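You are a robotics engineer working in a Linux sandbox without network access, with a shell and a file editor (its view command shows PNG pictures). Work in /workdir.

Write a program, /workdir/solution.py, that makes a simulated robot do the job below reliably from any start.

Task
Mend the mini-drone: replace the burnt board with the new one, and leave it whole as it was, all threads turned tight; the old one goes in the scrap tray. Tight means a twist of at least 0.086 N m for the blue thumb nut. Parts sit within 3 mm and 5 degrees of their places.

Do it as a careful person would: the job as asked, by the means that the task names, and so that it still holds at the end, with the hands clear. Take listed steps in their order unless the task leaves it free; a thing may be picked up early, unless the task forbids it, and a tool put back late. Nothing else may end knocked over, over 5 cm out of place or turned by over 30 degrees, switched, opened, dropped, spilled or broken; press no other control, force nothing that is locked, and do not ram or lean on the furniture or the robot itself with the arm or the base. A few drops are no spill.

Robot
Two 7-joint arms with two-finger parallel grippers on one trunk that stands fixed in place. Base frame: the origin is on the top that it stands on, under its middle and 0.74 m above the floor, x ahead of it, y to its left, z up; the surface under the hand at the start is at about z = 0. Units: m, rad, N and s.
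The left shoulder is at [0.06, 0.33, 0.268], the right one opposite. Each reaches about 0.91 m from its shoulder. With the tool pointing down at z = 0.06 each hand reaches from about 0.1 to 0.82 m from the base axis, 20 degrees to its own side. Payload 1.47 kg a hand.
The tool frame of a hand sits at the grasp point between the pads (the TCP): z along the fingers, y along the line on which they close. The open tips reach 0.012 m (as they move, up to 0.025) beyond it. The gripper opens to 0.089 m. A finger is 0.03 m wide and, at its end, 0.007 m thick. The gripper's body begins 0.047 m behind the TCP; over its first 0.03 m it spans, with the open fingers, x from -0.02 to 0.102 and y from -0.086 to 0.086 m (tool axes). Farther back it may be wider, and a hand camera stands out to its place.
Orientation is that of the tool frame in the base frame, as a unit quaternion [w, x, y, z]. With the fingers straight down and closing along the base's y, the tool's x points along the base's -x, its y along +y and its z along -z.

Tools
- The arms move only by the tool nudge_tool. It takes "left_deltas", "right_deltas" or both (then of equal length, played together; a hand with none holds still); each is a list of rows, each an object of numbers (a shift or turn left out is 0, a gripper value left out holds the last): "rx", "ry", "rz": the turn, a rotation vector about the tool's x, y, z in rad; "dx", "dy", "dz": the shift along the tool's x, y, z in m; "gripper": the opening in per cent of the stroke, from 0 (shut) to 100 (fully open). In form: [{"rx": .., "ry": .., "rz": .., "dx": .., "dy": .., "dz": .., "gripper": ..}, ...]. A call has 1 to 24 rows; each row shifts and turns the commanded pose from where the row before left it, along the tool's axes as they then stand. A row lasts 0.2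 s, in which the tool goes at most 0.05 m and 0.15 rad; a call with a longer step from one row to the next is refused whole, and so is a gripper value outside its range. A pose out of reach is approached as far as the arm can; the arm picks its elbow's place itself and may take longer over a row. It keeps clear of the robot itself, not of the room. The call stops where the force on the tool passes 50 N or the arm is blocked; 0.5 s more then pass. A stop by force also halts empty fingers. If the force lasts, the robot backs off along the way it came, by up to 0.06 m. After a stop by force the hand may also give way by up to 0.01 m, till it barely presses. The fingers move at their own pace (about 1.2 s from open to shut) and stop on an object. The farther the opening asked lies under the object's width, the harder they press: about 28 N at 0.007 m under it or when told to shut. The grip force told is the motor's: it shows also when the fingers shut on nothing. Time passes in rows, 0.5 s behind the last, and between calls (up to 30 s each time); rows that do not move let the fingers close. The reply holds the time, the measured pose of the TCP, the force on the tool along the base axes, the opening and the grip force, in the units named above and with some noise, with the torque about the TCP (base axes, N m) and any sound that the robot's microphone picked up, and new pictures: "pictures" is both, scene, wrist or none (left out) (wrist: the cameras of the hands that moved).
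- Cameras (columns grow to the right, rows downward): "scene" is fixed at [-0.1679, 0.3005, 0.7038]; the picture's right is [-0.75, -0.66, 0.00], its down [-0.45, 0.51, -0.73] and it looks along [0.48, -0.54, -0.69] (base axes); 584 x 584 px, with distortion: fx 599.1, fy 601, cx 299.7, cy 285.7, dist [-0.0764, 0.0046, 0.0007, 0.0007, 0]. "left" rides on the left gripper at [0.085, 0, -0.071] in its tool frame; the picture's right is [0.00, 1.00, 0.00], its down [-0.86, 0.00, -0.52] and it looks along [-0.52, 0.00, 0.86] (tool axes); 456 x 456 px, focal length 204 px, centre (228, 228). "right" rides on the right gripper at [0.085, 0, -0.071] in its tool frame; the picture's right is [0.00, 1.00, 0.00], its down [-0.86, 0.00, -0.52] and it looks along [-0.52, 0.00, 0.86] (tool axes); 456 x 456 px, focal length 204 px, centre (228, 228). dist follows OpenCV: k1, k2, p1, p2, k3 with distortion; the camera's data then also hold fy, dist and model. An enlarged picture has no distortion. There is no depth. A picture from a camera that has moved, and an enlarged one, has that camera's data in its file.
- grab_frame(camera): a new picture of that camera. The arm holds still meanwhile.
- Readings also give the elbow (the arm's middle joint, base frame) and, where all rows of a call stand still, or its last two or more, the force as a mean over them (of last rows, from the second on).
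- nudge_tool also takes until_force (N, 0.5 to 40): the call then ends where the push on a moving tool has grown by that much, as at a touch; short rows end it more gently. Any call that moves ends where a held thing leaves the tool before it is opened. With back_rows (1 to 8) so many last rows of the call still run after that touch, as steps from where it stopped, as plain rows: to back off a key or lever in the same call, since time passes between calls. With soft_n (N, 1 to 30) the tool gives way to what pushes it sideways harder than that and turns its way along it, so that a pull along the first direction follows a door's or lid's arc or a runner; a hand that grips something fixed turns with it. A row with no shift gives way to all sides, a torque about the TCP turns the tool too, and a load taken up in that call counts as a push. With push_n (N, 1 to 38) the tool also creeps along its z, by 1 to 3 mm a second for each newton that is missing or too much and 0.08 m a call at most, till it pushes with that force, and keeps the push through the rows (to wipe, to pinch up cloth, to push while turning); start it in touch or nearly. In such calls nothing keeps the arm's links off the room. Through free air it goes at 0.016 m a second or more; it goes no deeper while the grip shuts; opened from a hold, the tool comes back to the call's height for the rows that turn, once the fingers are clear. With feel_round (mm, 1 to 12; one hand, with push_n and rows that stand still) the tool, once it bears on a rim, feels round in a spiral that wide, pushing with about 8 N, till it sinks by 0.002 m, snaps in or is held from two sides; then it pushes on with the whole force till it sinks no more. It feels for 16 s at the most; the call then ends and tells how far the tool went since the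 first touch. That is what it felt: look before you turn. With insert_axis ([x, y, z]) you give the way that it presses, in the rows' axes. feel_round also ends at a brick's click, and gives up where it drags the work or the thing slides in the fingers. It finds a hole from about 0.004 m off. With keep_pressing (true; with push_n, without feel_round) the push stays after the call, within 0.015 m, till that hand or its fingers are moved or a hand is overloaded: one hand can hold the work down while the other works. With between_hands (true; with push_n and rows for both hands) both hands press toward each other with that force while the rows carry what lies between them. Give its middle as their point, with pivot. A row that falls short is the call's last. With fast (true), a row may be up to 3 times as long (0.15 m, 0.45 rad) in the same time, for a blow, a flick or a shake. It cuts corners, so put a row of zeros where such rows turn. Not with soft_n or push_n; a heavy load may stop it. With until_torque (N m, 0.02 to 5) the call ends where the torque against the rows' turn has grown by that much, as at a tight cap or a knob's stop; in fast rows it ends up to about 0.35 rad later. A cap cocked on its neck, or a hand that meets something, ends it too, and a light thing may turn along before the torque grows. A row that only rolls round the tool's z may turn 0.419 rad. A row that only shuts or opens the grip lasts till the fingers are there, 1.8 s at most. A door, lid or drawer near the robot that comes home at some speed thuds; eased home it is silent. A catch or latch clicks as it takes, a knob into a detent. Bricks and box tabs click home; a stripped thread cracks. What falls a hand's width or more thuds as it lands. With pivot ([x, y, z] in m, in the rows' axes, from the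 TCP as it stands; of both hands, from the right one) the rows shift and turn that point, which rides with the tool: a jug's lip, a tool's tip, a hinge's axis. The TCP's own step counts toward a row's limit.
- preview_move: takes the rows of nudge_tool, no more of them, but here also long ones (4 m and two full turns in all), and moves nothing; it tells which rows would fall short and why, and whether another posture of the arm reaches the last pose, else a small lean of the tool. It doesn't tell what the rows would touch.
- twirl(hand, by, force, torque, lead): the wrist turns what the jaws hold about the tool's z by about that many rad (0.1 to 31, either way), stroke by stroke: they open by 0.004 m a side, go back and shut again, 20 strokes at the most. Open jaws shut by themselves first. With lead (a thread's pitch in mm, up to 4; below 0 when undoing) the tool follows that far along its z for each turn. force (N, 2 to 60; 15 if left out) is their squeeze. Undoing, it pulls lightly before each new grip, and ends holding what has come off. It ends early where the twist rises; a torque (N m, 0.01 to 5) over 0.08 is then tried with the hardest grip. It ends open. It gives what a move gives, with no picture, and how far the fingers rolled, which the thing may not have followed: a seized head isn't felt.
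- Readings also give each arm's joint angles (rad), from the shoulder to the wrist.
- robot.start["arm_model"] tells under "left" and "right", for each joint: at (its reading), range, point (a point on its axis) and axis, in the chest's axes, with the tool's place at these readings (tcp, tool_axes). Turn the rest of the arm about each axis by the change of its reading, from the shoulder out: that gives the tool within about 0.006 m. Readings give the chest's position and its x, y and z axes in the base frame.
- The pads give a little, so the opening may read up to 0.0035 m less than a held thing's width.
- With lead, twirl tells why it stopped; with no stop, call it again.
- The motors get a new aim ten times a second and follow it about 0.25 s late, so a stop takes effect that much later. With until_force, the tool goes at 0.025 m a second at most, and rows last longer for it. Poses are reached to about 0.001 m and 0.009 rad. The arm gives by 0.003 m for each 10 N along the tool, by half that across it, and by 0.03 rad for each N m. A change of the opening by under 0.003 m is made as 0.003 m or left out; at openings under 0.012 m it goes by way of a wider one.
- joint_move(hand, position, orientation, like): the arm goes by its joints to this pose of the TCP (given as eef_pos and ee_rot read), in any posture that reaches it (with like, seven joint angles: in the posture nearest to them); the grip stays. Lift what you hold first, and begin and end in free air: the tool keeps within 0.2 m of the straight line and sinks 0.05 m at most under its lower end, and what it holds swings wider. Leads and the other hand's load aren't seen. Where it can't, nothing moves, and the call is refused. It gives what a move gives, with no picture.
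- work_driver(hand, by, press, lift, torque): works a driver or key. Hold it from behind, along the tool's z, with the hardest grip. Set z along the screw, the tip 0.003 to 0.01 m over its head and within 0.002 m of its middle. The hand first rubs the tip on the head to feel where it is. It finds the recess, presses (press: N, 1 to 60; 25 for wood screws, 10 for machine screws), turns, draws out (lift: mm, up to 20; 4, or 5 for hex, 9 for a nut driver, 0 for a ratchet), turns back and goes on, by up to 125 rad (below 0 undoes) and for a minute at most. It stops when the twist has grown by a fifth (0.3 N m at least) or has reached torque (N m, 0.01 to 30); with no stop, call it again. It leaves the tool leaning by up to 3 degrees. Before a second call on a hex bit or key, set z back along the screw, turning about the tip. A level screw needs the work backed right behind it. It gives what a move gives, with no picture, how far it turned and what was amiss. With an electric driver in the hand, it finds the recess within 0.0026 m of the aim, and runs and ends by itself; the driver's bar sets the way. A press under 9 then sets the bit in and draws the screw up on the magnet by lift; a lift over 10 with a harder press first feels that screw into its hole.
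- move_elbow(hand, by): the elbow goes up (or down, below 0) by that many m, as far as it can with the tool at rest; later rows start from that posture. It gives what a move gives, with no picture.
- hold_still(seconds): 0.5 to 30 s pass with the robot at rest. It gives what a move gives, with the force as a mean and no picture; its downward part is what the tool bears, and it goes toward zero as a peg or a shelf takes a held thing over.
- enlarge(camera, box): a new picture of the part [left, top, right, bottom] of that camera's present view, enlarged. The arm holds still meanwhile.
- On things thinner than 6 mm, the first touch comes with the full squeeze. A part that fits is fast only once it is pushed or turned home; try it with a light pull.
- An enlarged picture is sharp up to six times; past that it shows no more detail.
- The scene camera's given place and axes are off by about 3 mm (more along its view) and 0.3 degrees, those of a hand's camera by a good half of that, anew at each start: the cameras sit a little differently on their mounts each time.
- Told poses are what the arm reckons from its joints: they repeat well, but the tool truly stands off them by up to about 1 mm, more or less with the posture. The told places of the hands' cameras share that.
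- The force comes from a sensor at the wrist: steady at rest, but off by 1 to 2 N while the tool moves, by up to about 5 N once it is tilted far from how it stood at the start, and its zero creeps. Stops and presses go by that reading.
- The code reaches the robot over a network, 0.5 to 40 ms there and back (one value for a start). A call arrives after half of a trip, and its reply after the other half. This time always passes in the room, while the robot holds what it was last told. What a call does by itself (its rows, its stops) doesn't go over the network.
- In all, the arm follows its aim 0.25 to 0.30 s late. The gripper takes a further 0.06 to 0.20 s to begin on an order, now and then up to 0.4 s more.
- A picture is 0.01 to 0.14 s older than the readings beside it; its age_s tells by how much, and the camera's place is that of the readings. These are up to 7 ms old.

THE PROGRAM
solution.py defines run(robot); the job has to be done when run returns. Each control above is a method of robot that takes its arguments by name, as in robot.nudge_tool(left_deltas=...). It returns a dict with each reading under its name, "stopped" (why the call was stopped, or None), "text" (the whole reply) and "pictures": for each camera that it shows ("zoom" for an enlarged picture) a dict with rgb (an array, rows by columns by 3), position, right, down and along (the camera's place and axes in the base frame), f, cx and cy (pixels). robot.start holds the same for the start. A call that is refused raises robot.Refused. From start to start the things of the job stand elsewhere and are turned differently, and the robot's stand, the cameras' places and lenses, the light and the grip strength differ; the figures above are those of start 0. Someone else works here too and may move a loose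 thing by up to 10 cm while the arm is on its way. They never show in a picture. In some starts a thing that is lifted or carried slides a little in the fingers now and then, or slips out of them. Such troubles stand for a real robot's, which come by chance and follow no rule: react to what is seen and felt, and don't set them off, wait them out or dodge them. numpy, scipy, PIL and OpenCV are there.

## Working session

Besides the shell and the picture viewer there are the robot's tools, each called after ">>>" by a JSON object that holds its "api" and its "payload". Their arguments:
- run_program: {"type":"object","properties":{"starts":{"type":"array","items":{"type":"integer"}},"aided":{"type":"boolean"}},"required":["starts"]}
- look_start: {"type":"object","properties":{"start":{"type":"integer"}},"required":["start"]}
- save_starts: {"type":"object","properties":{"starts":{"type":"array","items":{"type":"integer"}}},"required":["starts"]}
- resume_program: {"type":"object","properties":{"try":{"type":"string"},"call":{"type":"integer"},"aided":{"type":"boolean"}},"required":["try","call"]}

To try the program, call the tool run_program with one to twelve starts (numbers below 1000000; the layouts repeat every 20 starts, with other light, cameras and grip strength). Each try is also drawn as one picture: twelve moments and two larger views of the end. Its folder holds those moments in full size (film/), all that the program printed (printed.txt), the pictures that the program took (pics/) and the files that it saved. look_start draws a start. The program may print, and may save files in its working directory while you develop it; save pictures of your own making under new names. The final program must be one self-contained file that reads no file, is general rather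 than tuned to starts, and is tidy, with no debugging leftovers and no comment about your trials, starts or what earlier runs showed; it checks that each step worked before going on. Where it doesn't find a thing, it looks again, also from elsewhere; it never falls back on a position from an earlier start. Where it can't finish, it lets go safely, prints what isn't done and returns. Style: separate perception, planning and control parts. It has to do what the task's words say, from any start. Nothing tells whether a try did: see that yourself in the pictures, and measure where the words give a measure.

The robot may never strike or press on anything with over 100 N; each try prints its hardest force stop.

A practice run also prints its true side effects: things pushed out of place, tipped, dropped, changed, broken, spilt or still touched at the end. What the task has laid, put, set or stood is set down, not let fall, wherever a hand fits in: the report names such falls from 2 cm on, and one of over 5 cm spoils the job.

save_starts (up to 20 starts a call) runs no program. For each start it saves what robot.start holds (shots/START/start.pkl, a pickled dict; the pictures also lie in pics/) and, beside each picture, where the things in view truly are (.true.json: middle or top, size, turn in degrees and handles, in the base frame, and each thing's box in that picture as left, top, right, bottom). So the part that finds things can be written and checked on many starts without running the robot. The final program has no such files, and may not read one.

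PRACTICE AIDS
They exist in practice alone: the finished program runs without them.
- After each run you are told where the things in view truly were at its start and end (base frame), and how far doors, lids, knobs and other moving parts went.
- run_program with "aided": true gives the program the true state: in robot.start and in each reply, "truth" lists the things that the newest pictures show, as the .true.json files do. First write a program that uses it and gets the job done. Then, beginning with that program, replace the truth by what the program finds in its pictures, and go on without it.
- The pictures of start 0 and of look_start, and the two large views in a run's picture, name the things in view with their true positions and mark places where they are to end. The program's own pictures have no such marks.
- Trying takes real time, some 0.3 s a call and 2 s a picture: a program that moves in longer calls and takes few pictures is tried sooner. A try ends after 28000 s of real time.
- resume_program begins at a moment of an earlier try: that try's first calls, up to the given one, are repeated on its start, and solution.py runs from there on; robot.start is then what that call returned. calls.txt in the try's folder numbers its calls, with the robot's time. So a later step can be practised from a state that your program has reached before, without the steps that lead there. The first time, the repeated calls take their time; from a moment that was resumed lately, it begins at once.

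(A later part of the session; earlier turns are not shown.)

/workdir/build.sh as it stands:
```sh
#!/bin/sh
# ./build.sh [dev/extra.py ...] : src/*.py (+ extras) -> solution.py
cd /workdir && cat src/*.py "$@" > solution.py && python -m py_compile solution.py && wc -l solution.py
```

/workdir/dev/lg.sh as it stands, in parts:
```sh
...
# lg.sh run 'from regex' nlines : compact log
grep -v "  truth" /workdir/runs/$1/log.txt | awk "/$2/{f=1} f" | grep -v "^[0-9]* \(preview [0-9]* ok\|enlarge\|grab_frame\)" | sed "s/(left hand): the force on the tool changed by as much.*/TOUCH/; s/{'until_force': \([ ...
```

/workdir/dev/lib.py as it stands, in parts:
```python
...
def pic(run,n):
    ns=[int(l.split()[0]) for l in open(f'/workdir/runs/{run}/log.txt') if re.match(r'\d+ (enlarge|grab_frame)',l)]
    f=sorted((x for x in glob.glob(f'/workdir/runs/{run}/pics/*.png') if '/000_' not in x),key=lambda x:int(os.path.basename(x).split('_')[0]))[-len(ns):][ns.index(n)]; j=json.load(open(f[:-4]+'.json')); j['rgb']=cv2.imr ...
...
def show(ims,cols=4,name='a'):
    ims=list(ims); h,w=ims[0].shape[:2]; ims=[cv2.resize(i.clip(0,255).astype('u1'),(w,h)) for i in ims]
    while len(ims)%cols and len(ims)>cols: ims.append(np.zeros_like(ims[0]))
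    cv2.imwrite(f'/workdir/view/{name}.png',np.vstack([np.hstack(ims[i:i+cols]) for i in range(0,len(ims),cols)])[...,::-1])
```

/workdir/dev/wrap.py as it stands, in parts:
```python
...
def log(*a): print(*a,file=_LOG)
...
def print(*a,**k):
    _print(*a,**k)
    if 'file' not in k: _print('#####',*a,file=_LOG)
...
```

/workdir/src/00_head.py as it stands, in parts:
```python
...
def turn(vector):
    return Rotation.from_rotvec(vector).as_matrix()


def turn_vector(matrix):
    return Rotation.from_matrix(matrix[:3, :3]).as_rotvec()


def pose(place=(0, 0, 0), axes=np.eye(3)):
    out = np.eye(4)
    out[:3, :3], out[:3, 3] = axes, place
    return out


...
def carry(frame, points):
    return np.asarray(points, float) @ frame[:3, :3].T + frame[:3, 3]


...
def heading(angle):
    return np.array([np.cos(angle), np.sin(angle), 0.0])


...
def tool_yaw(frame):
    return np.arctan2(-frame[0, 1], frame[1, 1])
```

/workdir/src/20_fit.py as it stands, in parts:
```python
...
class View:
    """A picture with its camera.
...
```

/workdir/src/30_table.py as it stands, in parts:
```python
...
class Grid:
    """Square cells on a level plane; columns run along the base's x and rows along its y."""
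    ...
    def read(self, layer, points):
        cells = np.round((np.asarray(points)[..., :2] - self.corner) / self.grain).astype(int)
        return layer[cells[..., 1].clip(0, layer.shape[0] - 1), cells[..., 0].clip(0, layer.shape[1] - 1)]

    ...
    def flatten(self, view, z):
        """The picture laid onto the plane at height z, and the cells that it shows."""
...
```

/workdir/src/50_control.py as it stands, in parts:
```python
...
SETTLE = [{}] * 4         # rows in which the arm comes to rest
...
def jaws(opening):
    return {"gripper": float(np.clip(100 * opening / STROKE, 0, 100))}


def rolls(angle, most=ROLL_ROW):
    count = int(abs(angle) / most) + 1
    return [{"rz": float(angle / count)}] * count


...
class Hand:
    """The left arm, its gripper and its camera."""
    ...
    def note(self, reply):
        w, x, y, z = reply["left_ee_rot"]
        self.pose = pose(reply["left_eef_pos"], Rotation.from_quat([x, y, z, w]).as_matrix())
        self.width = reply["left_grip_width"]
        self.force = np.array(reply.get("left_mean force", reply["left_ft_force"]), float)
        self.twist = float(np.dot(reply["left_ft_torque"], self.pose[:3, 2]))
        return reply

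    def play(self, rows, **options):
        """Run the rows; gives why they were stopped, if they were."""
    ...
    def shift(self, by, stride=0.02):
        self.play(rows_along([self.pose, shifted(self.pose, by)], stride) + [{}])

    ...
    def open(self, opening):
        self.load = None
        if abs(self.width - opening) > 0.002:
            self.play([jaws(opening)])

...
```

```bash
cd /workdir; grep -n "twirl" runs/012_start2/log.txt | cut -c1-600; ls runs/012_start2/film
```

```text
282:145 twirl 0  {'hand': 'left', 'by': -2.0, 'force': 60, 'lead': -0.7} t=158.1 [0.3841, -0.0986, 0.0797] q7 1.761 w 0.0248 F [0.61, 0.05, -0.26] T [-0.03, 0.1, 0.0] fingers rolled: -2.007 | strokes: 2
283:EXP twirl None ht_ft_force: [-0.3, -0.4, -0.6] | right_mean force: [-0.24, -0.27, -0.57] | right_ft_torque: [0.06, -0.02, -0.01] | right_grip_width: 0.0888 | right_grasp_force: 0.0 | right_joint angles: [-0.009, -0.7, 0.003, 1.299, 0.002, 1.204, 0.003] | right_elbow: [-0.0889, -0.3289, 0.5259] | chest position: [0.0, 0.0, 0.2681] | chest axes: [[1.0, 0.0, 0.0], [0.0, 1.0, 0.0], [0.0, 0.0, 1.0]] | fingers rolled: -2.007 | strokes: 2 [('duct', -82.0), ('blue', -105.0), ('blue', 31.0)]
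284:146 twirl 0  {'hand': 'left', 'by': 5.0, 'force': 60, 'torque': 0.12, 'lead': 0.7} t=188.4 [0.3825, -0.0979, 0.0783] q7 -0.766 w 0.0244 F [0.3, -0.09, -0.35] T [0.0, 0.05, 0.0] fingers rolled: 4.259 | strokes: 5 | stopped: the twist at the wrist rose to the torque asked for
285:EXP twirl the twist at the wrist rose to the torque asked for -0.2, -0.54] | right_ft_torque: [0.05, 0.01, -0.03] | right_grip_width: 0.0888 | right_grasp_force: 0.1 | right_joint angles: [-0.009, -0.7, 0.003, 1.299, 0.002, 1.204, 0.003] | right_elbow: [-0.0889, -0.3289, 0.5259] | chest position: [0.0, 0.0, 0.2681] | chest axes: [[1.0, 0.0, 0.0], [0.0, 1.0, 0.0], [0.0, 0.0, 1.0]] | fingers rolled: 4.259 | strokes: 5 | stopped: the twist at the wrist rose to the torque asked for [('duct', 156.0), ('blue', 132.0), ('blue', 118.0)]
00_0s.png
01_30s.png
02_58s.png
03_70s.png
04_83s.png
05_95s.png
06_115s.png
07_128s.png
08_147s.png
09_188s.png
10_210s.png
11_219s.png
```

```bash
cd /workdir; cat > dev/v.py <<'E'
exec(open('dev/lib.py').read())
ims=[cv2.imread(f)[...,::-1] for f in ['runs/012_start2/film/02_58s.png','runs/011_start5/film/04_*.png'.replace('04_*.png',sorted(os.listdir('runs/011_start5/film'))[4])]]
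print([i.shape for i in ims])
a=pic('012_start2',5)['rgb']; b=pic('012_start2',7)['rgb']
show([cv2.resize(i,(700,700)) for i in ims+[a,b]],2)
E
python3 dev/v.py
```

```text
[(400, 640, 3), (400, 640, 3)]
```

View /workdir/view/a.png

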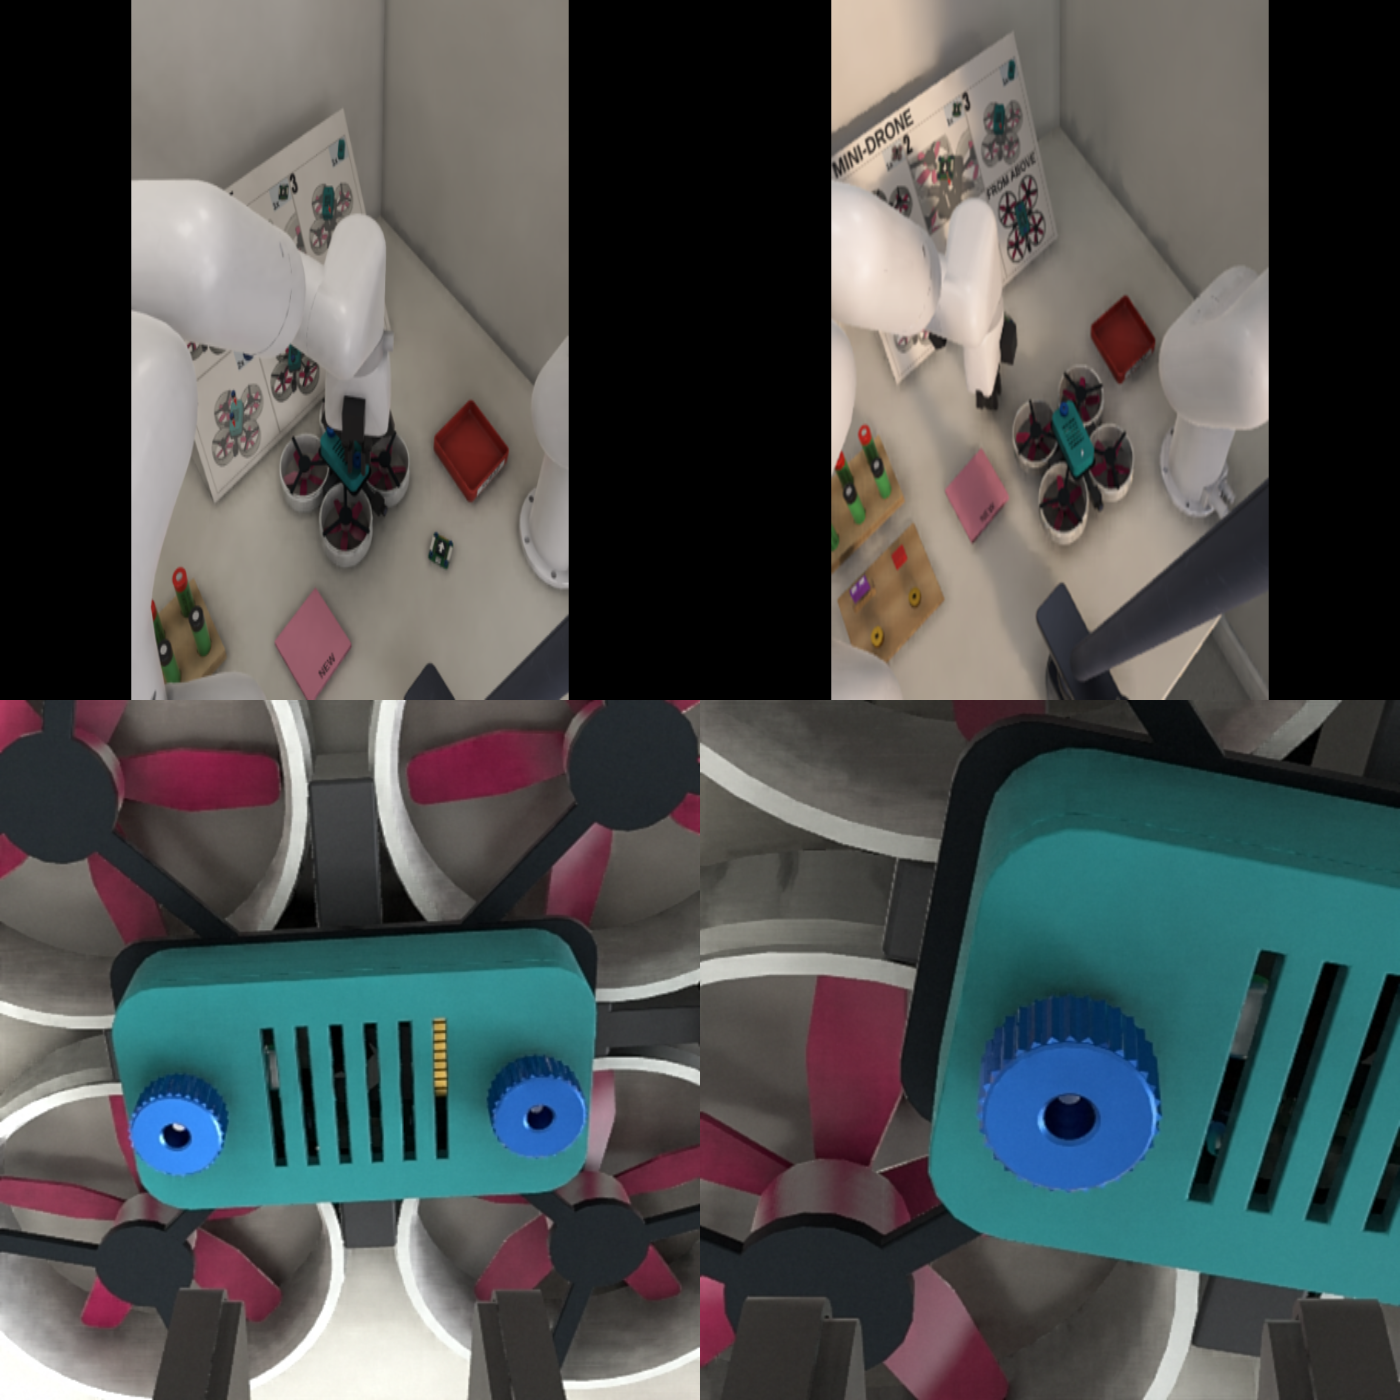

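```bash
cd /workdir; for r in 011_start2 011_start5; do echo == $r; grep -A3 "^PULL" runs/$r/log.txt | sed 's/nudge //; s/, / /g' | cut -c1-150 | grep -v "^--" | head -17; done; grep -B1 "   yaw" runs/011_start5/log.txt | grep nudge | sed 's/nudge //; s/, / /g' | cut -c1-120 | head -26
```

```text
== 011_start2
== 011_start5
PULL 28.0
45 6   t=92.8 [0.1821 -0.1567 0.0844] q7 2.098 w 0.0161 F [0.24 0.32 -1.81] T [-0.09 0.01 0.01] 
46 5   t=94.4 [0.182 -0.1569 0.0864] q7 2.094 w 0.0161 F [0.22 0.01 -2.67] T [0.03 0.11 0.0] 
47 16 [29]  t=98.7 [0.1825 -0.1575 0.084] q7 -3.033 w 0.0259 F [0.0 -0.1 -0.1] T [0.02 -0.01 0.0] 
PULL 33.6
49 6   t=104.8 [0.1824 -0.1569 0.0851] q7 2.101 w 0.0156 F [-0.08 -0.04 -1.56] T [0.02 0.0 0.01] 
50 5   t=106.3 [0.1823 -0.1566 0.0873] q7 2.098 w 0.0156 F [-0.12 -0.31 -2.77] T [0.05 0.05 0.0] 
51 16 [29]  t=110.5 [0.1824 -0.1572 0.0843] q7 -3.046 w 0.0257 F [0.0 -0.3 0.2] T [0.05 0.01 -0.01] 
PULL 39.2
53 6   t=116.6 [0.1823 -0.1565 0.0864] q7 2.107 w 0.0161 F [0.18 -0.1 -0.27] T [0.01 0.0 0.0] 
54 5   t=118.1 [0.182 -0.1567 0.0884] q7 2.105 w 0.0161 F [-0.08 -0.11 0.07] T [0.01 0.01 0.0] 
55 16 [29]  t=122.3 [0.1819 -0.1573 0.0845] q7 -3.065 w 0.0259 F [0.0 0.2 -0.1] T [-0.03 0.02 0.0] 
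PULL 44.800000000000004
57 6   t=128.2 [0.1824 -0.1566 0.0868] q7 2.1 w 0.0161 F [0.01 -0.12 -0.32] T [0.03 -0.02 -0.01] 
58 5   t=129.7 [0.1823 -0.1572 0.089] q7 2.1 w 0.0161 F [0.33 -0.27 -0.17] T [0.04 0.06 -0.01] 
59 1   t=130.6 [0.1823 -0.1571 0.0851] q7 2.101 w 0.0161 F [0.2 -0.1 0.0] T [0.01 0.03 0.0] 
PULL 28.0
339 2   t=564.6 [0.2461 -0.1658 0.0882] q7 3.009 w 0.0161 F [-0.4 2.2 10.5] T [0.19 -0.06 -0.02] 
340 2   t=565.5 [0.246 -0.1657 0.0882] q7 2.955 w 0.0161 F [-0.2 1.9 10.3] T [0.12 -0.03 0.0] 
341 2   t=566.5 [0.2459 -0.1658 0.0882] q7 2.904 w 0.0161 F [-0.6 0.9 10.2] T [0.02 0.02 0.01] 
342 2   t=567.4 [0.2458 -0.1659 0.0881] q7 2.847 w 0.0161 F [-0.8 0.9 10.4] T [0.03 0.05 0.01] 
343 2   t=568.4 [0.2457 -0.1659 0.088] q7 2.798 w 0.0161 F [-0.9 0.5 9.9] T [0.09 0.05 0.02] 
344 2   t=569.3 [0.2457 -0.1659 0.088] q7 2.74 w 0.0161 F [-2.1 2.7 11.2] T [0.12 0.02 0.01] 
345 2   t=570.3 [0.2454 -0.1659 0.0879] q7 2.695 w 0.0161 F [-2.1 2.5 11.1] T [0.1 0.09 0.02] 
346 2   t=571.2 [0.2454 -0.166 0.0878] q7 2.639 w 0.0161 F [-2.3 2.7 10.7] T [0.06 0.03 0.01] 
347 2   t=572.1 [0.2453 -0.1659 0.0878] q7 2.58 w 0.0161 F [-1.9 2.3 11.1] T [0.14 0.02 0.01] 
348 2   t=573.1 [0.2452 -0.1659 0.0878] q7 2.529 w 0.0161 F [-2.2 2.3 11.2] T [0.11 0.01 0.01] 
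349 2   t=574.0 [0.2451 -0.1659 0.0877] q7 2.473 w 0.0161 F [-1.9 2.5 10.9] T [0.11 0.0 0.01] 
350 2   t=575.0 [0.245 -0.166 0.0877] q7 2.421 w 0.0161 F [-2.3 2.5 10.7] T [0.08 -0.05 0.02] 
351 2   t=575.9 [0.2449 -0.166 0.0876] q7 2.372 w 0.0161 F [-1.8 2.5 10.7] T [0.09 0.1 0.01] 
352 2   t=576.9 [0.2449 -0.1663 0.0877] q7 2.316 w 0.0161 F [-1.9 3.0 11.4] T [0.09 0.03 0.02] 
353 2   t=577.8 [0.2448 -0.1663 0.0877] q7 2.246 w 0.0161 F [-2.4 2.8 11.3] T [0.1 0.02 0.01] 
354 2   t=578.8 [0.2447 -0.1664 0.0876] q7 2.192 w 0.0161 F [-2.3 1.4 11.0] T [0.07 0.04 0.02] 
355 2   t=579.7 [0.2447 -0.1663 0.0876] q7 2.14 w 0.0161 F [-2.3 0.9 10.6] T [0.1 0.06 0.02] 
356 2   t=580.7 [0.2445 -0.1663 0.0875] q7 2.093 w 0.0161 F [-2.4 1.0 10.5] T [0.06 0.05 0.01] 
357 2   t=581.6 [0.2445 -0.1663 0.0874] q7 2.037 w 0.0161 F [-2.3 0.6 10.1] T [0.11 0.06 0.01] 
358 2   t=582.6 [0.2443 -0.1663 0.0875] q7 1.984 w 0.0161 F [-1.5 -0.5 7.6] T [0.06 0.07 0.01] 
359 2   t=583.5 [0.2443 -0.1663 0.0875] q7 1.929 w 0.0161 F [-1.8 -0.4 7.8] T [0.03 -0.04 0.01] 
360 2   t=584.5 [0.2443 -0.1662 0.0875] q7 1.874 w 0.0161 F [-1.6 -0.3 8.1] T [0.04 0.07 0.01] 
361 2   t=585.4 [0.2443 -0.1662 0.0874] q7 1.819 w 0.0161 F [-2.6 1.5 9.0] T [0.06 0.02 0.02] 
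362 2   t=586.4 [0.2444 -0.1663 0.0874] q7 1.765 w 0.0161 F [-2.9 1.1 9.0] T [0.06 0.06 0.01] 
528 2   t=772.7 [0.1821 -0.1605 0.0806] q7 0.813 w 0.0156 F [-0.7 3.9 11.6] T [0.07 0.02 0.07] 
529 2   t=773.6 [0.1822 -0.1605 0.0805] q7 0.756 w 0.0156 F [-0.4 3.7 11.7] T [0.11 0.04 0.08] 
```

```bash
cd /workdir; sed -n '/^25 /,/^36 /p' runs/012_start2/log.txt | grep -v "  truth" | cut -c1-200; python3 -c "
import pickle,glob
s=pickle.load(open(sorted(glob.glob('shots/*/start.pkl'))[0],'rb'));print(s['arm_model']['right'])"
```

```text
25 nudge 1 [29]  t=36.2 [0.3531, -0.1045, 0.1531] q7 -1.33 w 0.0256 F [0.27, 0.18, -0.22] T [-0.03, 0.03, 0.0] 
26 nudge 17   t=40.1 [0.3223, -0.1083, 0.1351] q7 0.26 w 0.0256 F [0.2, 0.13, 0.0] T [-0.02, 0.06, -0.01] 
27 enlarge {'camera': 'left', 'box': [189, 185, 265, 261]}
    fit thumb nut 1 from [322.2 -108.1 52.4] y-143.3 t0.0 to [322.2 -108.2 52.4] y-143.3 t0.0 0.89 
28 nudge 7   t=42.1 [0.3222, -0.1077, 0.0932] q7 0.297 w 0.0256 F [0.41, -0.16, -0.23] T [-0.01, 0.03, 0.0] 
29 nudge 5   t=43.7 [0.3216, -0.1083, 0.0932] q7 0.298 w 0.0256 F [0.21, -0.06, -0.14] T [0.01, 0.04, 0.0] 
30 nudge 5   t=45.2 [0.3225, -0.1085, 0.0941] q7 0.312 w 0.0256 F [0.14, -0.01, -0.16] T [0.02, 0.02, 0.0] 
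31 nudge 10  {'until_force': 3.0} t=47.8 [0.3228, -0.1084, 0.0793] q7 0.33 w 0.0256 F [0.1, 0.0, 0.0] T [0.01, 0.01, 0.0] 
32 nudge 6 [0]  t=50.1 [0.3228, -0.1085, 0.0794] q7 0.33 w 0.0159 F [-0.54, 0.97, 2.48] T [0.01, 0.04, 0.0] 
##### grip 27.9 [('duct', -83.0), ('blue', -83.0), ('blue', -83.0)]
33 nudge 2   t=52.1 [0.3228, -0.1085, 0.0794] q7 0.37 w 0.0159 F [-0.2, 1.3, 2.7] T [-0.04, 0.07, -0.02] 
34 nudge 1   t=52.8 [0.3228, -0.1085, 0.0794] q7 0.372 w 0.0159 F [-0.31, 1.18, 2.61] T [-0.04, 0.04, -0.01] 
35 nudge 1   t=53.6 [0.3228, -0.1085, 0.0794] q7 0.372 w 0.0159 F [-0.3, 1.16, 2.64] T [-0.02, 0.05, -0.01] 
36 nudge 1   t=54.3 [0.3228, -0.1085, 0.0794] q7 0.372 w 0.0159 F [-0.28, 1.14, 2.61] T [-0.01, 0.03, -0.01] 
{'at': [-1.07058, -1.11823, 0.66654, 2.55254, 0.59044, 1.60047, 2.4213], 'range': [[-3.05433, 3.05433], [-2.02458, 2.05949], [-3.05433, 3.05433], [-0.05236, 3.15905], [-3.05433, 3.05433], [-1.65806, 3.10669], [-3.05433, 3.05433]], 'point': [[0.06, -0.33, 0.0], [0.06, -0.33, 0.0], [-0.0664, -0.0988, 0.1282], [-0.0292, -0.099, 0.1653], [0.2552, -0.2911, 0.2396], [0.2552, -0.2911, 0.2396], [0.3123, -0.3411, 0.1426]], 'axis': [[0.0, 0.0, 1.0], [0.8775, 0.4796, 0.0], [-0.4313, 0.7891, 0.4373], [0.56, 0.6142, -0.5561], [0.7516, -0.659, 0.0291], [0.6592, 0.752, 0.0005], [-0.0002, 0.0008, -1.0]], 'slides': [False, False, False, False, False, False, False], 'tcp': [0.3123, -0.341, -0.0072], 'tool_axes': [[-1.0, -0.0005, 0.0002], [-0.0005, 1.0, 0.0008], [-0.0002, 0.0008, -1.0]]}
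```

```bash
cd /workdir; cat > dev/x3.py <<'E'

def _tr(hand):
    r=hand.robot.r.grab_frame(camera='scene'); T=[t for t in r['truth'] if 'centre' in t]
    return [(t['name'][:4],t['yaw']) for t in T if t['name'] in('ducted frame','blue thumb nut')]
def _tail(r): return (r['stopped'], ' | '.join(l for l in r['text'].split('\n') if not l.startswith(('left_','right_','chest','t:','truth','picture')))[:200])
def _run(robot):
    hand=Hand(robot); z0=hand.pose[2,3]
    def st(tag): log('EXP',tag,'yaw',round(np.degrees(tool_yaw(hand.pose)),1),'z',hand.pose[2,3],'F',hand.force,'tw',round(hand.twist,3),'w',hand.width,_tr(hand))
    st('start')
    for k in range(3):
        hand.play([{'dz':float(hand.pose[2,3]-0.0812)}]+SETTLE); st('up')
        hand.play([jaws(0),{'dz':0.0035}]+SETTLE); st('push')
        r=hand.note(robot.twirl(hand='left',by=0.6,force=60,torque=0.12,lead=0.7)); log('EXP',_tail(r)); st('twirled')
    hand.play([{'dz':float(hand.pose[2,3]-0.0812)}]+SETTLE); st('up')
    hand.play([jaws(0),{'dz':0.003}]+SETTLE); st('push')
    for th in (0.05,0.07,0.09,0.11,0.13):
        s=hand.play(rolls(0.15,0.03)+[{}],until_torque=th); log('EXP',th,s and s[:80]); st('slip')
    hand.play([{'dz':-0.003},jaws(0.026)]); hand.shift([0,0,0.04])
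E
./build.sh dev/wrap.py dev/x3.py
```

```text
1392 solution.py
```

>>> {"api": "resume_program", "payload": {"try": "012_start2", "call": 31, "aided": true}}

```text
start 2: the program ran to its end; ended at 95 s after 37 calls; force stops 0; side effects: none; picture: runs/013_start2/film.png
truly, at the start (base frame, m): ducted frame middle [0.352, -0.105, 0.03], turned -82.0 degrees; new board middle [0.176, -0.166, 0.005], turned 26.0 degrees; drone canopy middle [0.353, -0.105, 0.043], turned -82.0 degrees; blue thumb nut middle [0.322, -0.109, 0.059], turned -82.0 degrees; blue thumb nut middle [0.384, -0.1, 0.059], turned -82.0 degrees; burnt board middle [0.353, -0.105, 0.038], turned -82.0 degrees; scrap tray top [0.23, -0.3, 0.004], turned -93.0 degrees; mini-drone leaflet middle [0.569, -0.115, 0.133], turned -90.0 degrees; lithium cell middle [0.381, 0.193, 0.041], turned -90.0 degrees; lithium cell middle [0.329, 0.193, 0.041], turned -90.0 degrees; lithium cell middle [0.381, 0.245, 0.041], turned -90.0 degrees; lithium cell middle [0.329, 0.245, 0.041], turned -90.0 degrees; cell stand middle [0.355, 0.245, 0.009], turned -90.0 degrees; spares pad middle [0.23, 0.06, 0.004], turned -86.0 degrees; lithium cell middle [0.381, 0.297, 0.041], turned -90.0 degrees; lithium cell middle [0.329, 0.297, 0.041], turned -90.0 degrees
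truly, at the end (base frame, m): ducted frame middle [0.331, -0.136, 0.03], turned -166.0 degrees; new board middle [0.176, -0.166, 0.005], turned 26.0 degrees; drone canopy middle [0.331, -0.137, 0.043], turned -166.0 degrees; blue thumb nut middle [0.324, -0.107, 0.059], turned 164.0 degrees; blue thumb nut middle [0.339, -0.167, 0.059], turned -166.0 degrees; burnt board middle [0.331, -0.137, 0.038], turned -166.0 degrees; scrap tray top [0.23, -0.3, 0.004], turned -93.0 degrees; spares pad middle [0.23, 0.06, 0.004], turned -86.0 degrees; mini-drone leaflet middle [0.569, -0.115, 0.133], turned -90.0 degrees; scrap tray middle [0.23, -0.3, 0.011], turned -93.0 degrees; lithium cell middle [0.329, 0.193, 0.041], turned -90.0 degrees; lithium cell middle [0.381, 0.193, 0.041], turned -90.0 degrees; lithium cell middle [0.329, 0.245, 0.041], turned -90.0 degrees; lithium cell middle [0.381, 0.245, 0.041], turned -90.0 degrees; cell stand middle [0.355, 0.245, 0.009], turned -90.0 degrees; lithium cell middle [0.381, 0.297, 0.041], turned -90.0 degrees
calls 20 wall 164
```

```bash
cd /workdir; grep "^EXP" runs/013_start2/log.txt | sed "s/np.float64//g; s/'duct', //; s/'blue', //g" | cut -c1-250; grep twirl runs/013_start2/log.txt | grep -v EXP | cut -c1-200
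```

```text
EXP start yaw 127.0 z 0.0798 F [ 0.12  0.04 -0.07] tw 0.0 w 0.0256 [(-82.0), (-82.0), (-82.0)]
EXP up yaw 127.0 z 0.0815 F [ 0.24  0.21 -0.03] tw 0.0 w 0.0256 [(-82.0), (-82.0), (-82.0)]
EXP push yaw 127.0 z 0.0813 F [-0.69  1.65  7.07] tw -0.01 w 0.0159 [(-82.0), (-82.0), (-82.0)]
EXP (None, 'fingers rolled: 0.593 | strokes: 1')
EXP twirled yaw 92.6 z 0.0814 F [ 0.22  0.06 -0.05] tw -0.0 w 0.0248 [(-96.0), (-115.0), (-96.0)]
EXP up yaw 92.6 z 0.0814 F [0.17 0.07 0.04] tw 0.0 w 0.0248 [(-96.0), (-115.0), (-96.0)]
EXP push yaw 92.4 z 0.0813 F [-1.26  2.46  7.82] tw 0.0 w 0.0159 [(-96.0), (-115.0), (-96.0)]
EXP (None, 'fingers rolled: 0.593 | strokes: 1')
EXP twirled yaw 58.2 z 0.0809 F [0.15 0.2  0.12] tw 0.0 w 0.0248 [(-117.0), (-137.0), (-117.0)]
EXP up yaw 58.2 z 0.0809 F [0.09 0.18 0.11] tw -0.01 w 0.0248 [(-117.0), (-137.0), (-117.0)]
EXP push yaw 58.2 z 0.0809 F [-0.92  2.53  6.37] tw 0.0 w 0.0156 [(-117.0), (-137.0), (-117.0)]
EXP (None, 'fingers rolled: 0.593 | strokes: 1')
EXP twirled yaw 23.7 z 0.0808 F [0.31 0.22 0.09] tw 0.0 w 0.0248 [(-142.0), (-168.0), (-142.0)]
EXP up yaw 23.7 z 0.0818 F [0.33 0.29 0.09] tw -0.0 w 0.0248 [(-142.0), (-168.0), (-142.0)]
EXP push yaw 23.7 z 0.0818 F [-0.15  1.75  6.16] tw -0.01 w 0.0156 [(-142.0), (-168.0), (-142.0)]
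EXP 0.05 stopped in row 2 (left hand): the torque grew by the amount asked; the commanded
EXP slip yaw 23.3 z 0.0818 F [-0.2  0.7  0.9] tw 0.05 w 0.0156 [(-142.0), (-169.0), (-142.0)]
EXP 0.07 stopped in row 3 (left hand): the torque grew by the amount asked; the commanded
EXP slip yaw 21.0 z 0.0818 F [0.2 0.3 0.4] tw 0.05 w 0.0156 [(-144.0), (-171.0), (-144.0)]
EXP 0.09 stopped in row 7 (left hand): the torque grew by the amount asked; the commanded
EXP slip yaw 12.6 z 0.0818 F [0.4 0.4 0.5] tw -0.04 w 0.0156 [(-151.0), (-179.0), (-151.0)]
EXP 0.11 None
EXP slip yaw 4.4 z 0.0817 F [0.5 0.4 0.2] tw -0.02 w 0.0156 [(-158.0), (173.0), (-158.0)]
EXP 0.13 None
EXP slip yaw -4.4 z 0.0817 F [0.2 0.7 0.4] tw -0.04 w 0.0156 [(-165.0), (165.0), (-165.0)]
5 twirl 0  {'hand': 'left', 'by': 0.6, 'force': 60, 'torque': 0.12, 'lead': 0.7} t=59.5 [0.3229, -0.1081, 0.0814] q7 -0.257 w 0.0248 F [0.22, 0.06, -0.05] T [-0.01, 0.03, 0.0] fingers rolled: 0.593 | 
8 twirl 0  {'hand': 'left', 'by': 0.6, 'force': 60, 'torque': 0.12, 'lead': 0.7} t=69.4 [0.3222, -0.1078, 0.0809] q7 -0.827 w 0.0248 F [0.15, 0.2, 0.12] T [-0.01, 0.02, 0.0] fingers rolled: 0.593 | st
11 twirl 0  {'hand': 'left', 'by': 0.6, 'force': 60, 'torque': 0.12, 'lead': 0.7} t=79.9 [0.3224, -0.1071, 0.0808] q7 -1.374 w 0.0248 F [0.31, 0.22, 0.09] T [-0.04, 0.06, 0.0] fingers rolled: 0.593 | 
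```

```bash
cd /workdir; ls shots/2 shots/2/pics; cat > dev/v.py <<'E'
exec(open('dev/lib.py').read())
G=Grid(-0.2,0.9,-0.9,0.5,0.003); ims=[]
for s in (0,2,4,5,8,13):
    st=pickle.load(open(f'shots/{s}/start.pkl','rb')); v=View(st['pictures']['scene']); rgb,sh=G.flatten(v,0.0); rgb[~sh]=0
    for y in np.arange(-0.8,0.5,0.2): rgb[int((y+0.9)/0.003),::4]=(255,0,0)
    for x in np.arange(0,0.9,0.2): rgb[::4,int((x+0.2)/0.003)]=(255,0,0)
    ims.append(rgb[::-1])
show(ims,3)
E
python3 dev/v.py
```

```text
shots/2:
pics
start.pkl

shots/2/pics:
000_left.json
000_left.png
000_left.true.json
000_right.json
000_right.png
000_right.true.json
000_scene.json
000_scene.png
000_scene.true.json
```

View /workdir/view/a.png

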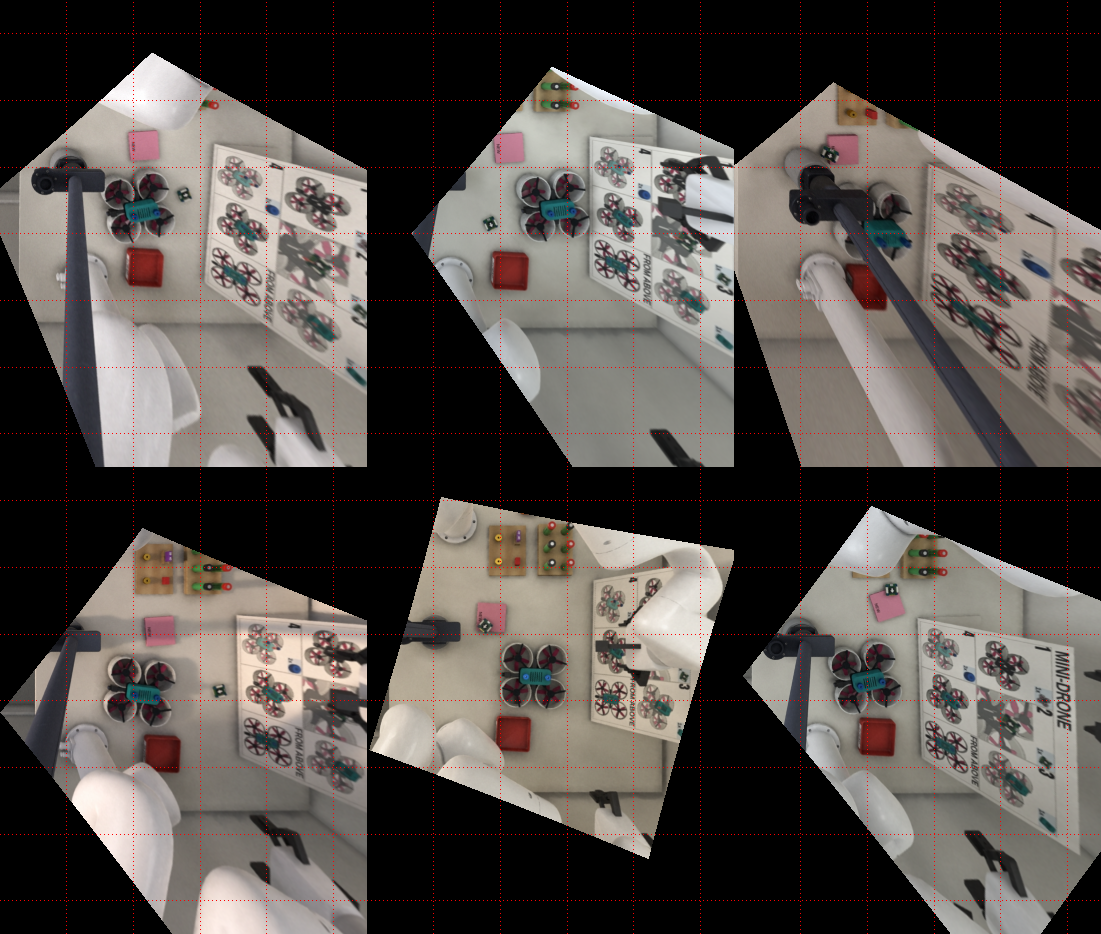

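```bash
cd /workdir; sed -n '/^505 /,/^556 /p' runs/011_start5/log.txt | grep -v "  truth\|   yaw\|preview" | sed 's/nudge //; s/, / /g' | cut -c1-130;  sed -n '/^520 /,$p' runs/011_start5/log.txt | grep "truth \(blue\|duct\)" | head -6
```

```text
505 1   t=748.4 [0.1821 -0.1595 0.0802] q7 -2.204 w 0.0161 F [0.5 1.8 4.0] T [0.03 0.02 0.02] 
506 1   t=749.1 [0.1822 -0.1595 0.0801] q7 -2.487 w 0.0161 F [0.4 1.9 4.0] T [0.03 0.0 0.0] 
507 1   t=749.9 [0.1822 -0.1596 0.08] q7 -2.766 w 0.0161 F [0.8 1.5 3.7] T [0.03 -0.03 0.01] 
508 1   t=750.6 [0.1823 -0.1597 0.08] q7 -3.054 w 0.0161 F [0.3 -0.8 3.2] T [0.01 0.0 -0.01] 
509 16 [29]  t=754.7 [0.1826 -0.1594 0.0805] q7 1.861 w 0.0259 F [0.2 0.3 -0.7] T [-0.04 0.03 -0.01] 
510 2 [0]  t=756.3 [0.1826 -0.1604 0.0805] q7 1.859 w 0.0156 F [-0.3 1.3 5.4] T [0.04 0.04 0.01] 
511 1   t=757.0 [0.1826 -0.1605 0.0804] q7 1.576 w 0.0156 F [0.4 -0.7 4.1] T [0.1 0.01 0.02] 
512 1   t=757.8 [0.1826 -0.1605 0.0803] q7 1.299 w 0.0156 F [0.3 -0.9 4.6] T [0.13 0.06 0.01] 
513 1   t=758.5 [0.1824 -0.1605 0.0803] q7 1.044 w 0.0156 F [0.6 -0.1 4.6] T [0.08 0.02 0.01] 
514 1   t=759.3 [0.1822 -0.1605 0.0802] q7 0.768 w 0.0156 F [0.3 -0.7 4.5] T [-0.04 -0.06 -0.01] 
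515 1   t=760.0 [0.1823 -0.1604 0.0803] q7 0.497 w 0.0156 F [-0.6 1.5 5.7] T [0.05 0.04 0.02] 
516 1   t=760.8 [0.1822 -0.1604 0.0802] q7 0.23 w 0.0156 F [-0.5 1.2 5.8] T [0.05 0.03 0.0] 
517 1   t=761.5 [0.1821 -0.1603 0.0802] q7 -0.03 w 0.0156 F [-0.4 -0.1 3.5] T [0.08 0.02 0.02] 
518 1   t=762.3 [0.182 -0.1602 0.0801] q7 -0.298 w 0.0156 F [-0.4 0.6 3.3] T [0.01 0.0 0.03] 
519 1   t=763.0 [0.1819 -0.16 0.08] q7 -0.567 w 0.0156 F [0.2 0.7 3.1] T [-0.01 0.07 0.0] 
520 1   t=763.8 [0.1818 -0.1597 0.0798] q7 -0.827 w 0.0156 F [-0.5 0.0 3.7] T [0.06 -0.07 0.01] 
521 1   t=764.5 [0.1818 -0.1596 0.0797] q7 -1.101 w 0.0156 F [0.3 3.1 5.4] T [-0.03 0.05 0.03] 
522 1   t=765.3 [0.1819 -0.16 0.0796] q7 -1.372 w 0.0156 F [-0.9 0.0 3.3] T [0.08 -0.06 0.08] 
TURNED 36.400000000000006
523 2 [29]  t=766.6 [0.1828 -0.1593 0.0809] q7 -1.375 w 0.0257 F [0.0 0.0 -0.5] T [-0.01 0.0 0.01] 
    roll_room [-5.279999999999999 1.68]
526 11   t=769.4 [0.1824 -0.1591 0.081] q7 0.86 w 0.0257 F [0.2 -0.02 -0.61] T [0.01 0.02 0.0] 
527 6 [0]  t=771.8 [0.1822 -0.1605 0.0806] q7 0.864 w 0.0156 F [-0.72 3.59 11.4] T [0.11 0.01 0.03] 
528 2   t=772.7 [0.1821 -0.1605 0.0806] q7 0.813 w 0.0156 F [-0.7 3.9 11.6] T [0.07 0.02 0.07] 
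529 2   t=773.6 [0.1822 -0.1605 0.0805] q7 0.756 w 0.0156 F [-0.4 3.7 11.7] T [0.11 0.04 0.08] 
530 2   t=774.6 [0.1823 -0.1608 0.0804] q7 0.707 w 0.0161 F [-0.3 2.9 11.3] T [0.05 0.04 0.07] 
531 2   t=775.5 [0.1824 -0.1609 0.0803] q7 0.646 w 0.0161 F [-0.5 3.7 11.9] T [0.09 0.06 0.09] 
532 2   t=776.5 [0.1825 -0.1612 0.0801] q7 0.597 w 0.0161 F [-0.5 3.6 11.5] T [0.12 0.01 0.09] 
533 2   t=777.4 [0.1826 -0.1613 0.0798] q7 0.545 w 0.0161 F [0.0 2.4 8.9] T [0.02 0.02 0.08] 
534 2   t=778.4 [0.1827 -0.1615 0.0796] q7 0.489 w 0.0161 F [-0.8 2.5 9.2] T [0.05 -0.01 0.06] 
535 2   t=779.3 [0.1828 -0.1615 0.0792] q7 0.431 w 0.0161 F [-0.3 2.2 9.1] T [0.05 0.0 0.05] 
536 2   t=780.3 [0.1827 -0.1614 0.079] q7 0.379 w 0.0161 F [0.9 1.0 8.6] T [0.04 -0.05 0.04] 
537 2   t=781.2 [0.1827 -0.1611 0.0788] q7 0.323 w 0.0156 F [0.8 0.3 6.5] T [-0.01 -0.04 0.04] 
538 2   t=782.2 [0.1828 -0.1614 0.0788] q7 0.267 w 0.0156 F [-0.5 1.0 6.7] T [0.01 0.01 0.04] 
539 2   t=783.1 [0.1828 -0.1613 0.0786] q7 0.215 w 0.0156 F [0.0 1.8 7.1] T [-0.01 -0.02 0.08] 
540 2   t=784.1 [0.1828 -0.1612 0.0784] q7 0.164 w 0.0156 F [-0.2 1.3 7.1] T [0.0 0.01 0.1] 
541 2   t=785.0 [0.1828 -0.1611 0.078] q7 0.11 w 0.0156 F [0.4 -0.1 7.3] T [0.04 -0.07 0.08] 
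542 2   t=786.0 [0.1826 -0.1607 0.0779] q7 0.072 w 0.0156 F [-0.3 -0.3 5.2] T [0.04 -0.09 0.17] 
543 2   t=786.9 [0.1825 -0.1602 0.0779] q7 0.017 w 0.0156 F [0.1 -0.4 6.1] T [0.12 0.0 0.17] 
544 2   t=787.9 [0.1822 -0.1606 0.0778] q7 -0.037 w 0.0156 F [-0.2 -0.5 6.3] T [0.13 0.06 0.18] 
545 2   t=788.8 [0.1821 -0.1598 0.0778] q7 -0.089 w 0.0156 F [0.0 0.6 7.0] T [0.03 0.05 0.22] 
546 2   t=789.7 [0.1827 -0.1602 0.0778] q7 -0.141 w 0.0156 F [0.8 0.3 6.9] T [0.1 0.0 0.17] 
547 2   t=790.7 [0.1827 -0.1597 0.0778] q7 -0.194 w 0.0156 F [0.1 0.6 7.0] T [0.05 -0.01 0.21] 
548 2   t=791.6 [0.1828 -0.1604 0.0779] q7 -0.257 w 0.0156 F [0.0 -1.2 6.5] T [0.17 -0.03 0.07] 
549 2   t=792.6 [0.1827 -0.1602 0.0778] q7 -0.307 w 0.0156 F [0.2 -0.5 7.2] T [0.1 0.01 0.09] 
550 2   t=793.5 [0.182 -0.1597 0.078] q7 -0.358 w 0.0156 F [0.0 1.1 7.5] T [0.11 -0.06 0.21] 
551 2   t=794.5 [0.1825 -0.1603 0.0777] q7 -0.41 w 0.0156 F [0.2 0.1 7.6] T [0.15 -0.06 0.2] 
552 2 [29]  t=795.8 [0.1825 -0.1595 0.0811] q7 -0.424 w 0.0257 F [0.0 0.1 -0.7] T [-0.02 0.0 -0.01] 
553 4   t=797.2 [0.1826 -0.1592 0.1201] q7 -0.476 w 0.0257 F [0.3 0.0 -1.1] T [-0.01 0.04 0.0] 
555 9   t=799.5 [0.2505 -0.1138 0.1531] q7 -0.686 w 0.0257 F [0.02 0.02 -0.84] T [-0.02 -0.02 -0.01] 
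556 enlarge {'camera': 'left' 'box': [148 62 305 219]}
      truth ducted frame [0.209, -0.18, 0.03] -126.0 0 [0.0, 0.061]
      truth blue thumb nut [0.185, -0.162, 0.059] -164.0 0 [0.053, 0.065]
      truth blue thumb nut [0.235, -0.199, 0.063] 46.0 0 [0.057, 0.069]
      truth ducted frame [0.209, -0.18, 0.03] -126.0 0 [0.0, 0.061]
      truth blue thumb nut [0.185, -0.162, 0.059] -164.0 0 [0.053, 0.065]
      truth blue thumb nut [0.235, -0.199, 0.063] 46.0 0 [0.057, 0.069]
```

```bash
cd /workdir; cat > dev/kin.py <<'E'
exec(open('/workdir/dev/lib.py').read())
from scipy.optimize import least_squares
ST=pickle.load(open('/workdir/shots/0/start.pkl','rb'))
def fk(q,side='right'):
    m=ST['arm_model'][side]; T=np.eye(4); pts=[]
    for a,p,ax,qi in zip(m['at'],m['point'],m['axis'],q):
        pts.append(carry(T,p)); R=turn(np.array(ax)/np.linalg.norm(ax)*(qi-a)); T=T@pose(p-R@np.array(p),R)
    F=T@pose(m['tcp'],np.array(m['tool_axes']).T); F[2,3]+=0.268
    return F,np.array(pts)+[0,0,0.268]
def ik(goal,like,side='right',w=0.003):
    rg=np.array(ST['arm_model'][side]['range'])
    def f(q):
        F,_=fk(q,side); return np.r_[F[:3,3]-goal[:3,3],0.2*turn_vector(goal[:3,:3].T@F[:3,:3]),w*(q[2]-like[2])]
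    r=least_squares(f,np.clip(like,rg[:,0]+.01,rg[:,1]-.01),bounds=rg.T); return r.x,np.linalg.norm(r.fun[:6])
def hold_pose(c,az,tilt):
    # camera outward (toward az), wrist leaning toward az; lowest edge of closed tips at c
    A=turn([0,0,az])@turn([0,tilt,0])@np.diag([1.,-1,-1])
    return pose(np.array(c)-A@[0.015,0,0.0243],A)
if __name__=='__main__':
    print(fk([0,-0.7,0,1.3,0,1.2,0])[0])
    for d in [(0.185,-0.179),(0.189,-0.147),(0.191,-0.119),(0.25,-0.125),(0.352,-0.105)]:
      for az in (-20,-45,-70,-90):
        a=np.radians(az); c=np.r_[d,0.034]+[0.048,-0.048,0]+0.045*heading(a)
        g=hold_pose(c,a,0.55); q,e=ik(g,[0.3,-0.3,0,2.6,0,1,0]); p=fk(q)[1]
        print(d,az,q,round(e,4),'elbow',p[3],'wrist',p[5],'D',np.linalg.norm(p[5]-p[0]).round(3))
E
python3 dev/kin.py
```

```text
[[ 0.23 -0.    0.97  0.3 ]
 [ 0.   -1.   -0.   -0.33]
 [ 0.97  0.   -0.23  0.87]
 [ 0.    0.    0.    1.  ]]
(0.185, -0.179) -20 [ 0.16 -0.07 -0.    2.67  0.3   1.05  0.29] 0.0 elbow [ 0.09 -0.32  0.56] wrist [ 0.33 -0.29  0.31] D 0.278
(0.185, -0.179) -45 [-0.01 -0.2  -0.    2.82  0.46  0.99  0.44] 0.0 elbow [ 0.05 -0.33  0.57] wrist [ 0.29 -0.33  0.31] D 0.235
(0.185, -0.179) -70 [-0.15 -0.41 -0.    3.01  0.61  0.93  0.61] 0.0 elbow [-0.01 -0.32  0.56] wrist [ 0.23 -0.36  0.31] D 0.179
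(0.185, -0.179) -90 [-0.59 -0.73  0.45  3.16  0.97  1.1   0.65] 0.0003 elbow [-0.06 -0.22  0.52] wrist [ 0.19 -0.35  0.3 ] D 0.134
(0.189, -0.147) -20 [ 0.26 -0.04 -0.    2.64  0.35  1.04  0.35] 0.0 elbow [ 0.1  -0.32  0.56] wrist [ 0.33 -0.26  0.31] D 0.287
(0.189, -0.147) -45 [ 0.11 -0.19 -0.    2.8   0.52  0.96  0.5 ] 0.0 elbow [ 0.06 -0.33  0.57] wrist [ 0.29 -0.3   0.31] D 0.239
(0.189, -0.147) -70 [ 0.01 -0.41  0.    3.01  0.7   0.87  0.69] 0.0 elbow [-0.01 -0.33  0.56] wrist [ 0.23 -0.33  0.3 ] D 0.178
(0.189, -0.147) -90 [-0.59 -0.83  0.7   3.16  1.19  1.19  0.7 ] 0.0005 elbow [-0.08 -0.2   0.5 ] wrist [ 0.19 -0.32  0.3 ] D 0.134
(0.191, -0.119) -20 [ 0.34 -0.01 -0.    2.61  0.4   1.03  0.39] 0.0 elbow [ 0.11 -0.31  0.56] wrist [ 0.34 -0.23  0.31] D 0.296
(0.191, -0.119) -45 [ 0.21 -0.17 -0.    2.79  0.58  0.93  0.55] 0.0 elbow [ 0.06 -0.33  0.57] wrist [ 0.29 -0.28  0.31] D 0.243
(0.191, -0.119) -70 [ 0.15 -0.39  0.    3.01  0.78  0.82  0.75] 0.0 elbow [-0.   -0.34  0.56] wrist [ 0.23 -0.3   0.3 ] D 0.179
(0.191, -0.119) -90 [-0.44 -0.82  0.74  3.16  1.3   1.14  0.8 ] 0.0007 elbow [-0.1  -0.22  0.5 ] wrist [ 0.19 -0.3   0.3 ] D 0.134
(0.25, -0.125) -20 [ 0.27  0.14 -0.    2.41  0.35  1.08  0.37] 0.0 elbow [ 0.15 -0.31  0.55] wrist [ 0.4  -0.24  0.31] D 0.35
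(0.25, -0.125) -45 [ 0.16  0.01 -0.    2.59  0.54  0.96  0.53] 0.0 elbow [ 0.11 -0.32  0.56] wrist [ 0.35 -0.28  0.31] D 0.3
(0.25, -0.125) -70 [ 0.1  -0.17 -0.    2.81  0.77  0.82  0.7 ] 0.0 elbow [ 0.06 -0.33  0.57] wrist [ 0.29 -0.31  0.3 ] D 0.238
(0.25, -0.125) -90 [ 0.14 -0.35  0.    2.99  0.98  0.67  0.87] 0.0 elbow [ 0.01 -0.34  0.56] wrist [ 0.24 -0.31  0.3 ] D 0.184
(0.352, -0.105) -20 [0.25 0.41 0.   2.   0.32 1.21 0.41] 0.0 elbow [ 0.22 -0.29  0.52] wrist [ 0.5  -0.22  0.31] D 0.453
(0.352, -0.105) -45 [ 0.16  0.29 -0.    2.22  0.51  1.05  0.59] 0.0 elbow [ 0.19 -0.31  0.53] wrist [ 0.45 -0.27  0.31] D 0.402
(0.352, -0.105) -70 [ 0.12  0.13 -0.    2.46  0.75  0.85  0.76] 0.0 elbow [ 0.15 -0.32  0.55] wrist [ 0.39 -0.29  0.3 ] D 0.338
(0.352, -0.105) -90 [ 0.16 -0.   -0.    2.64  0.99  0.67  0.88] 0.0 elbow [ 0.11 -0.32  0.56] wrist [ 0.34 -0.29  0.3 ] D 0.287
```

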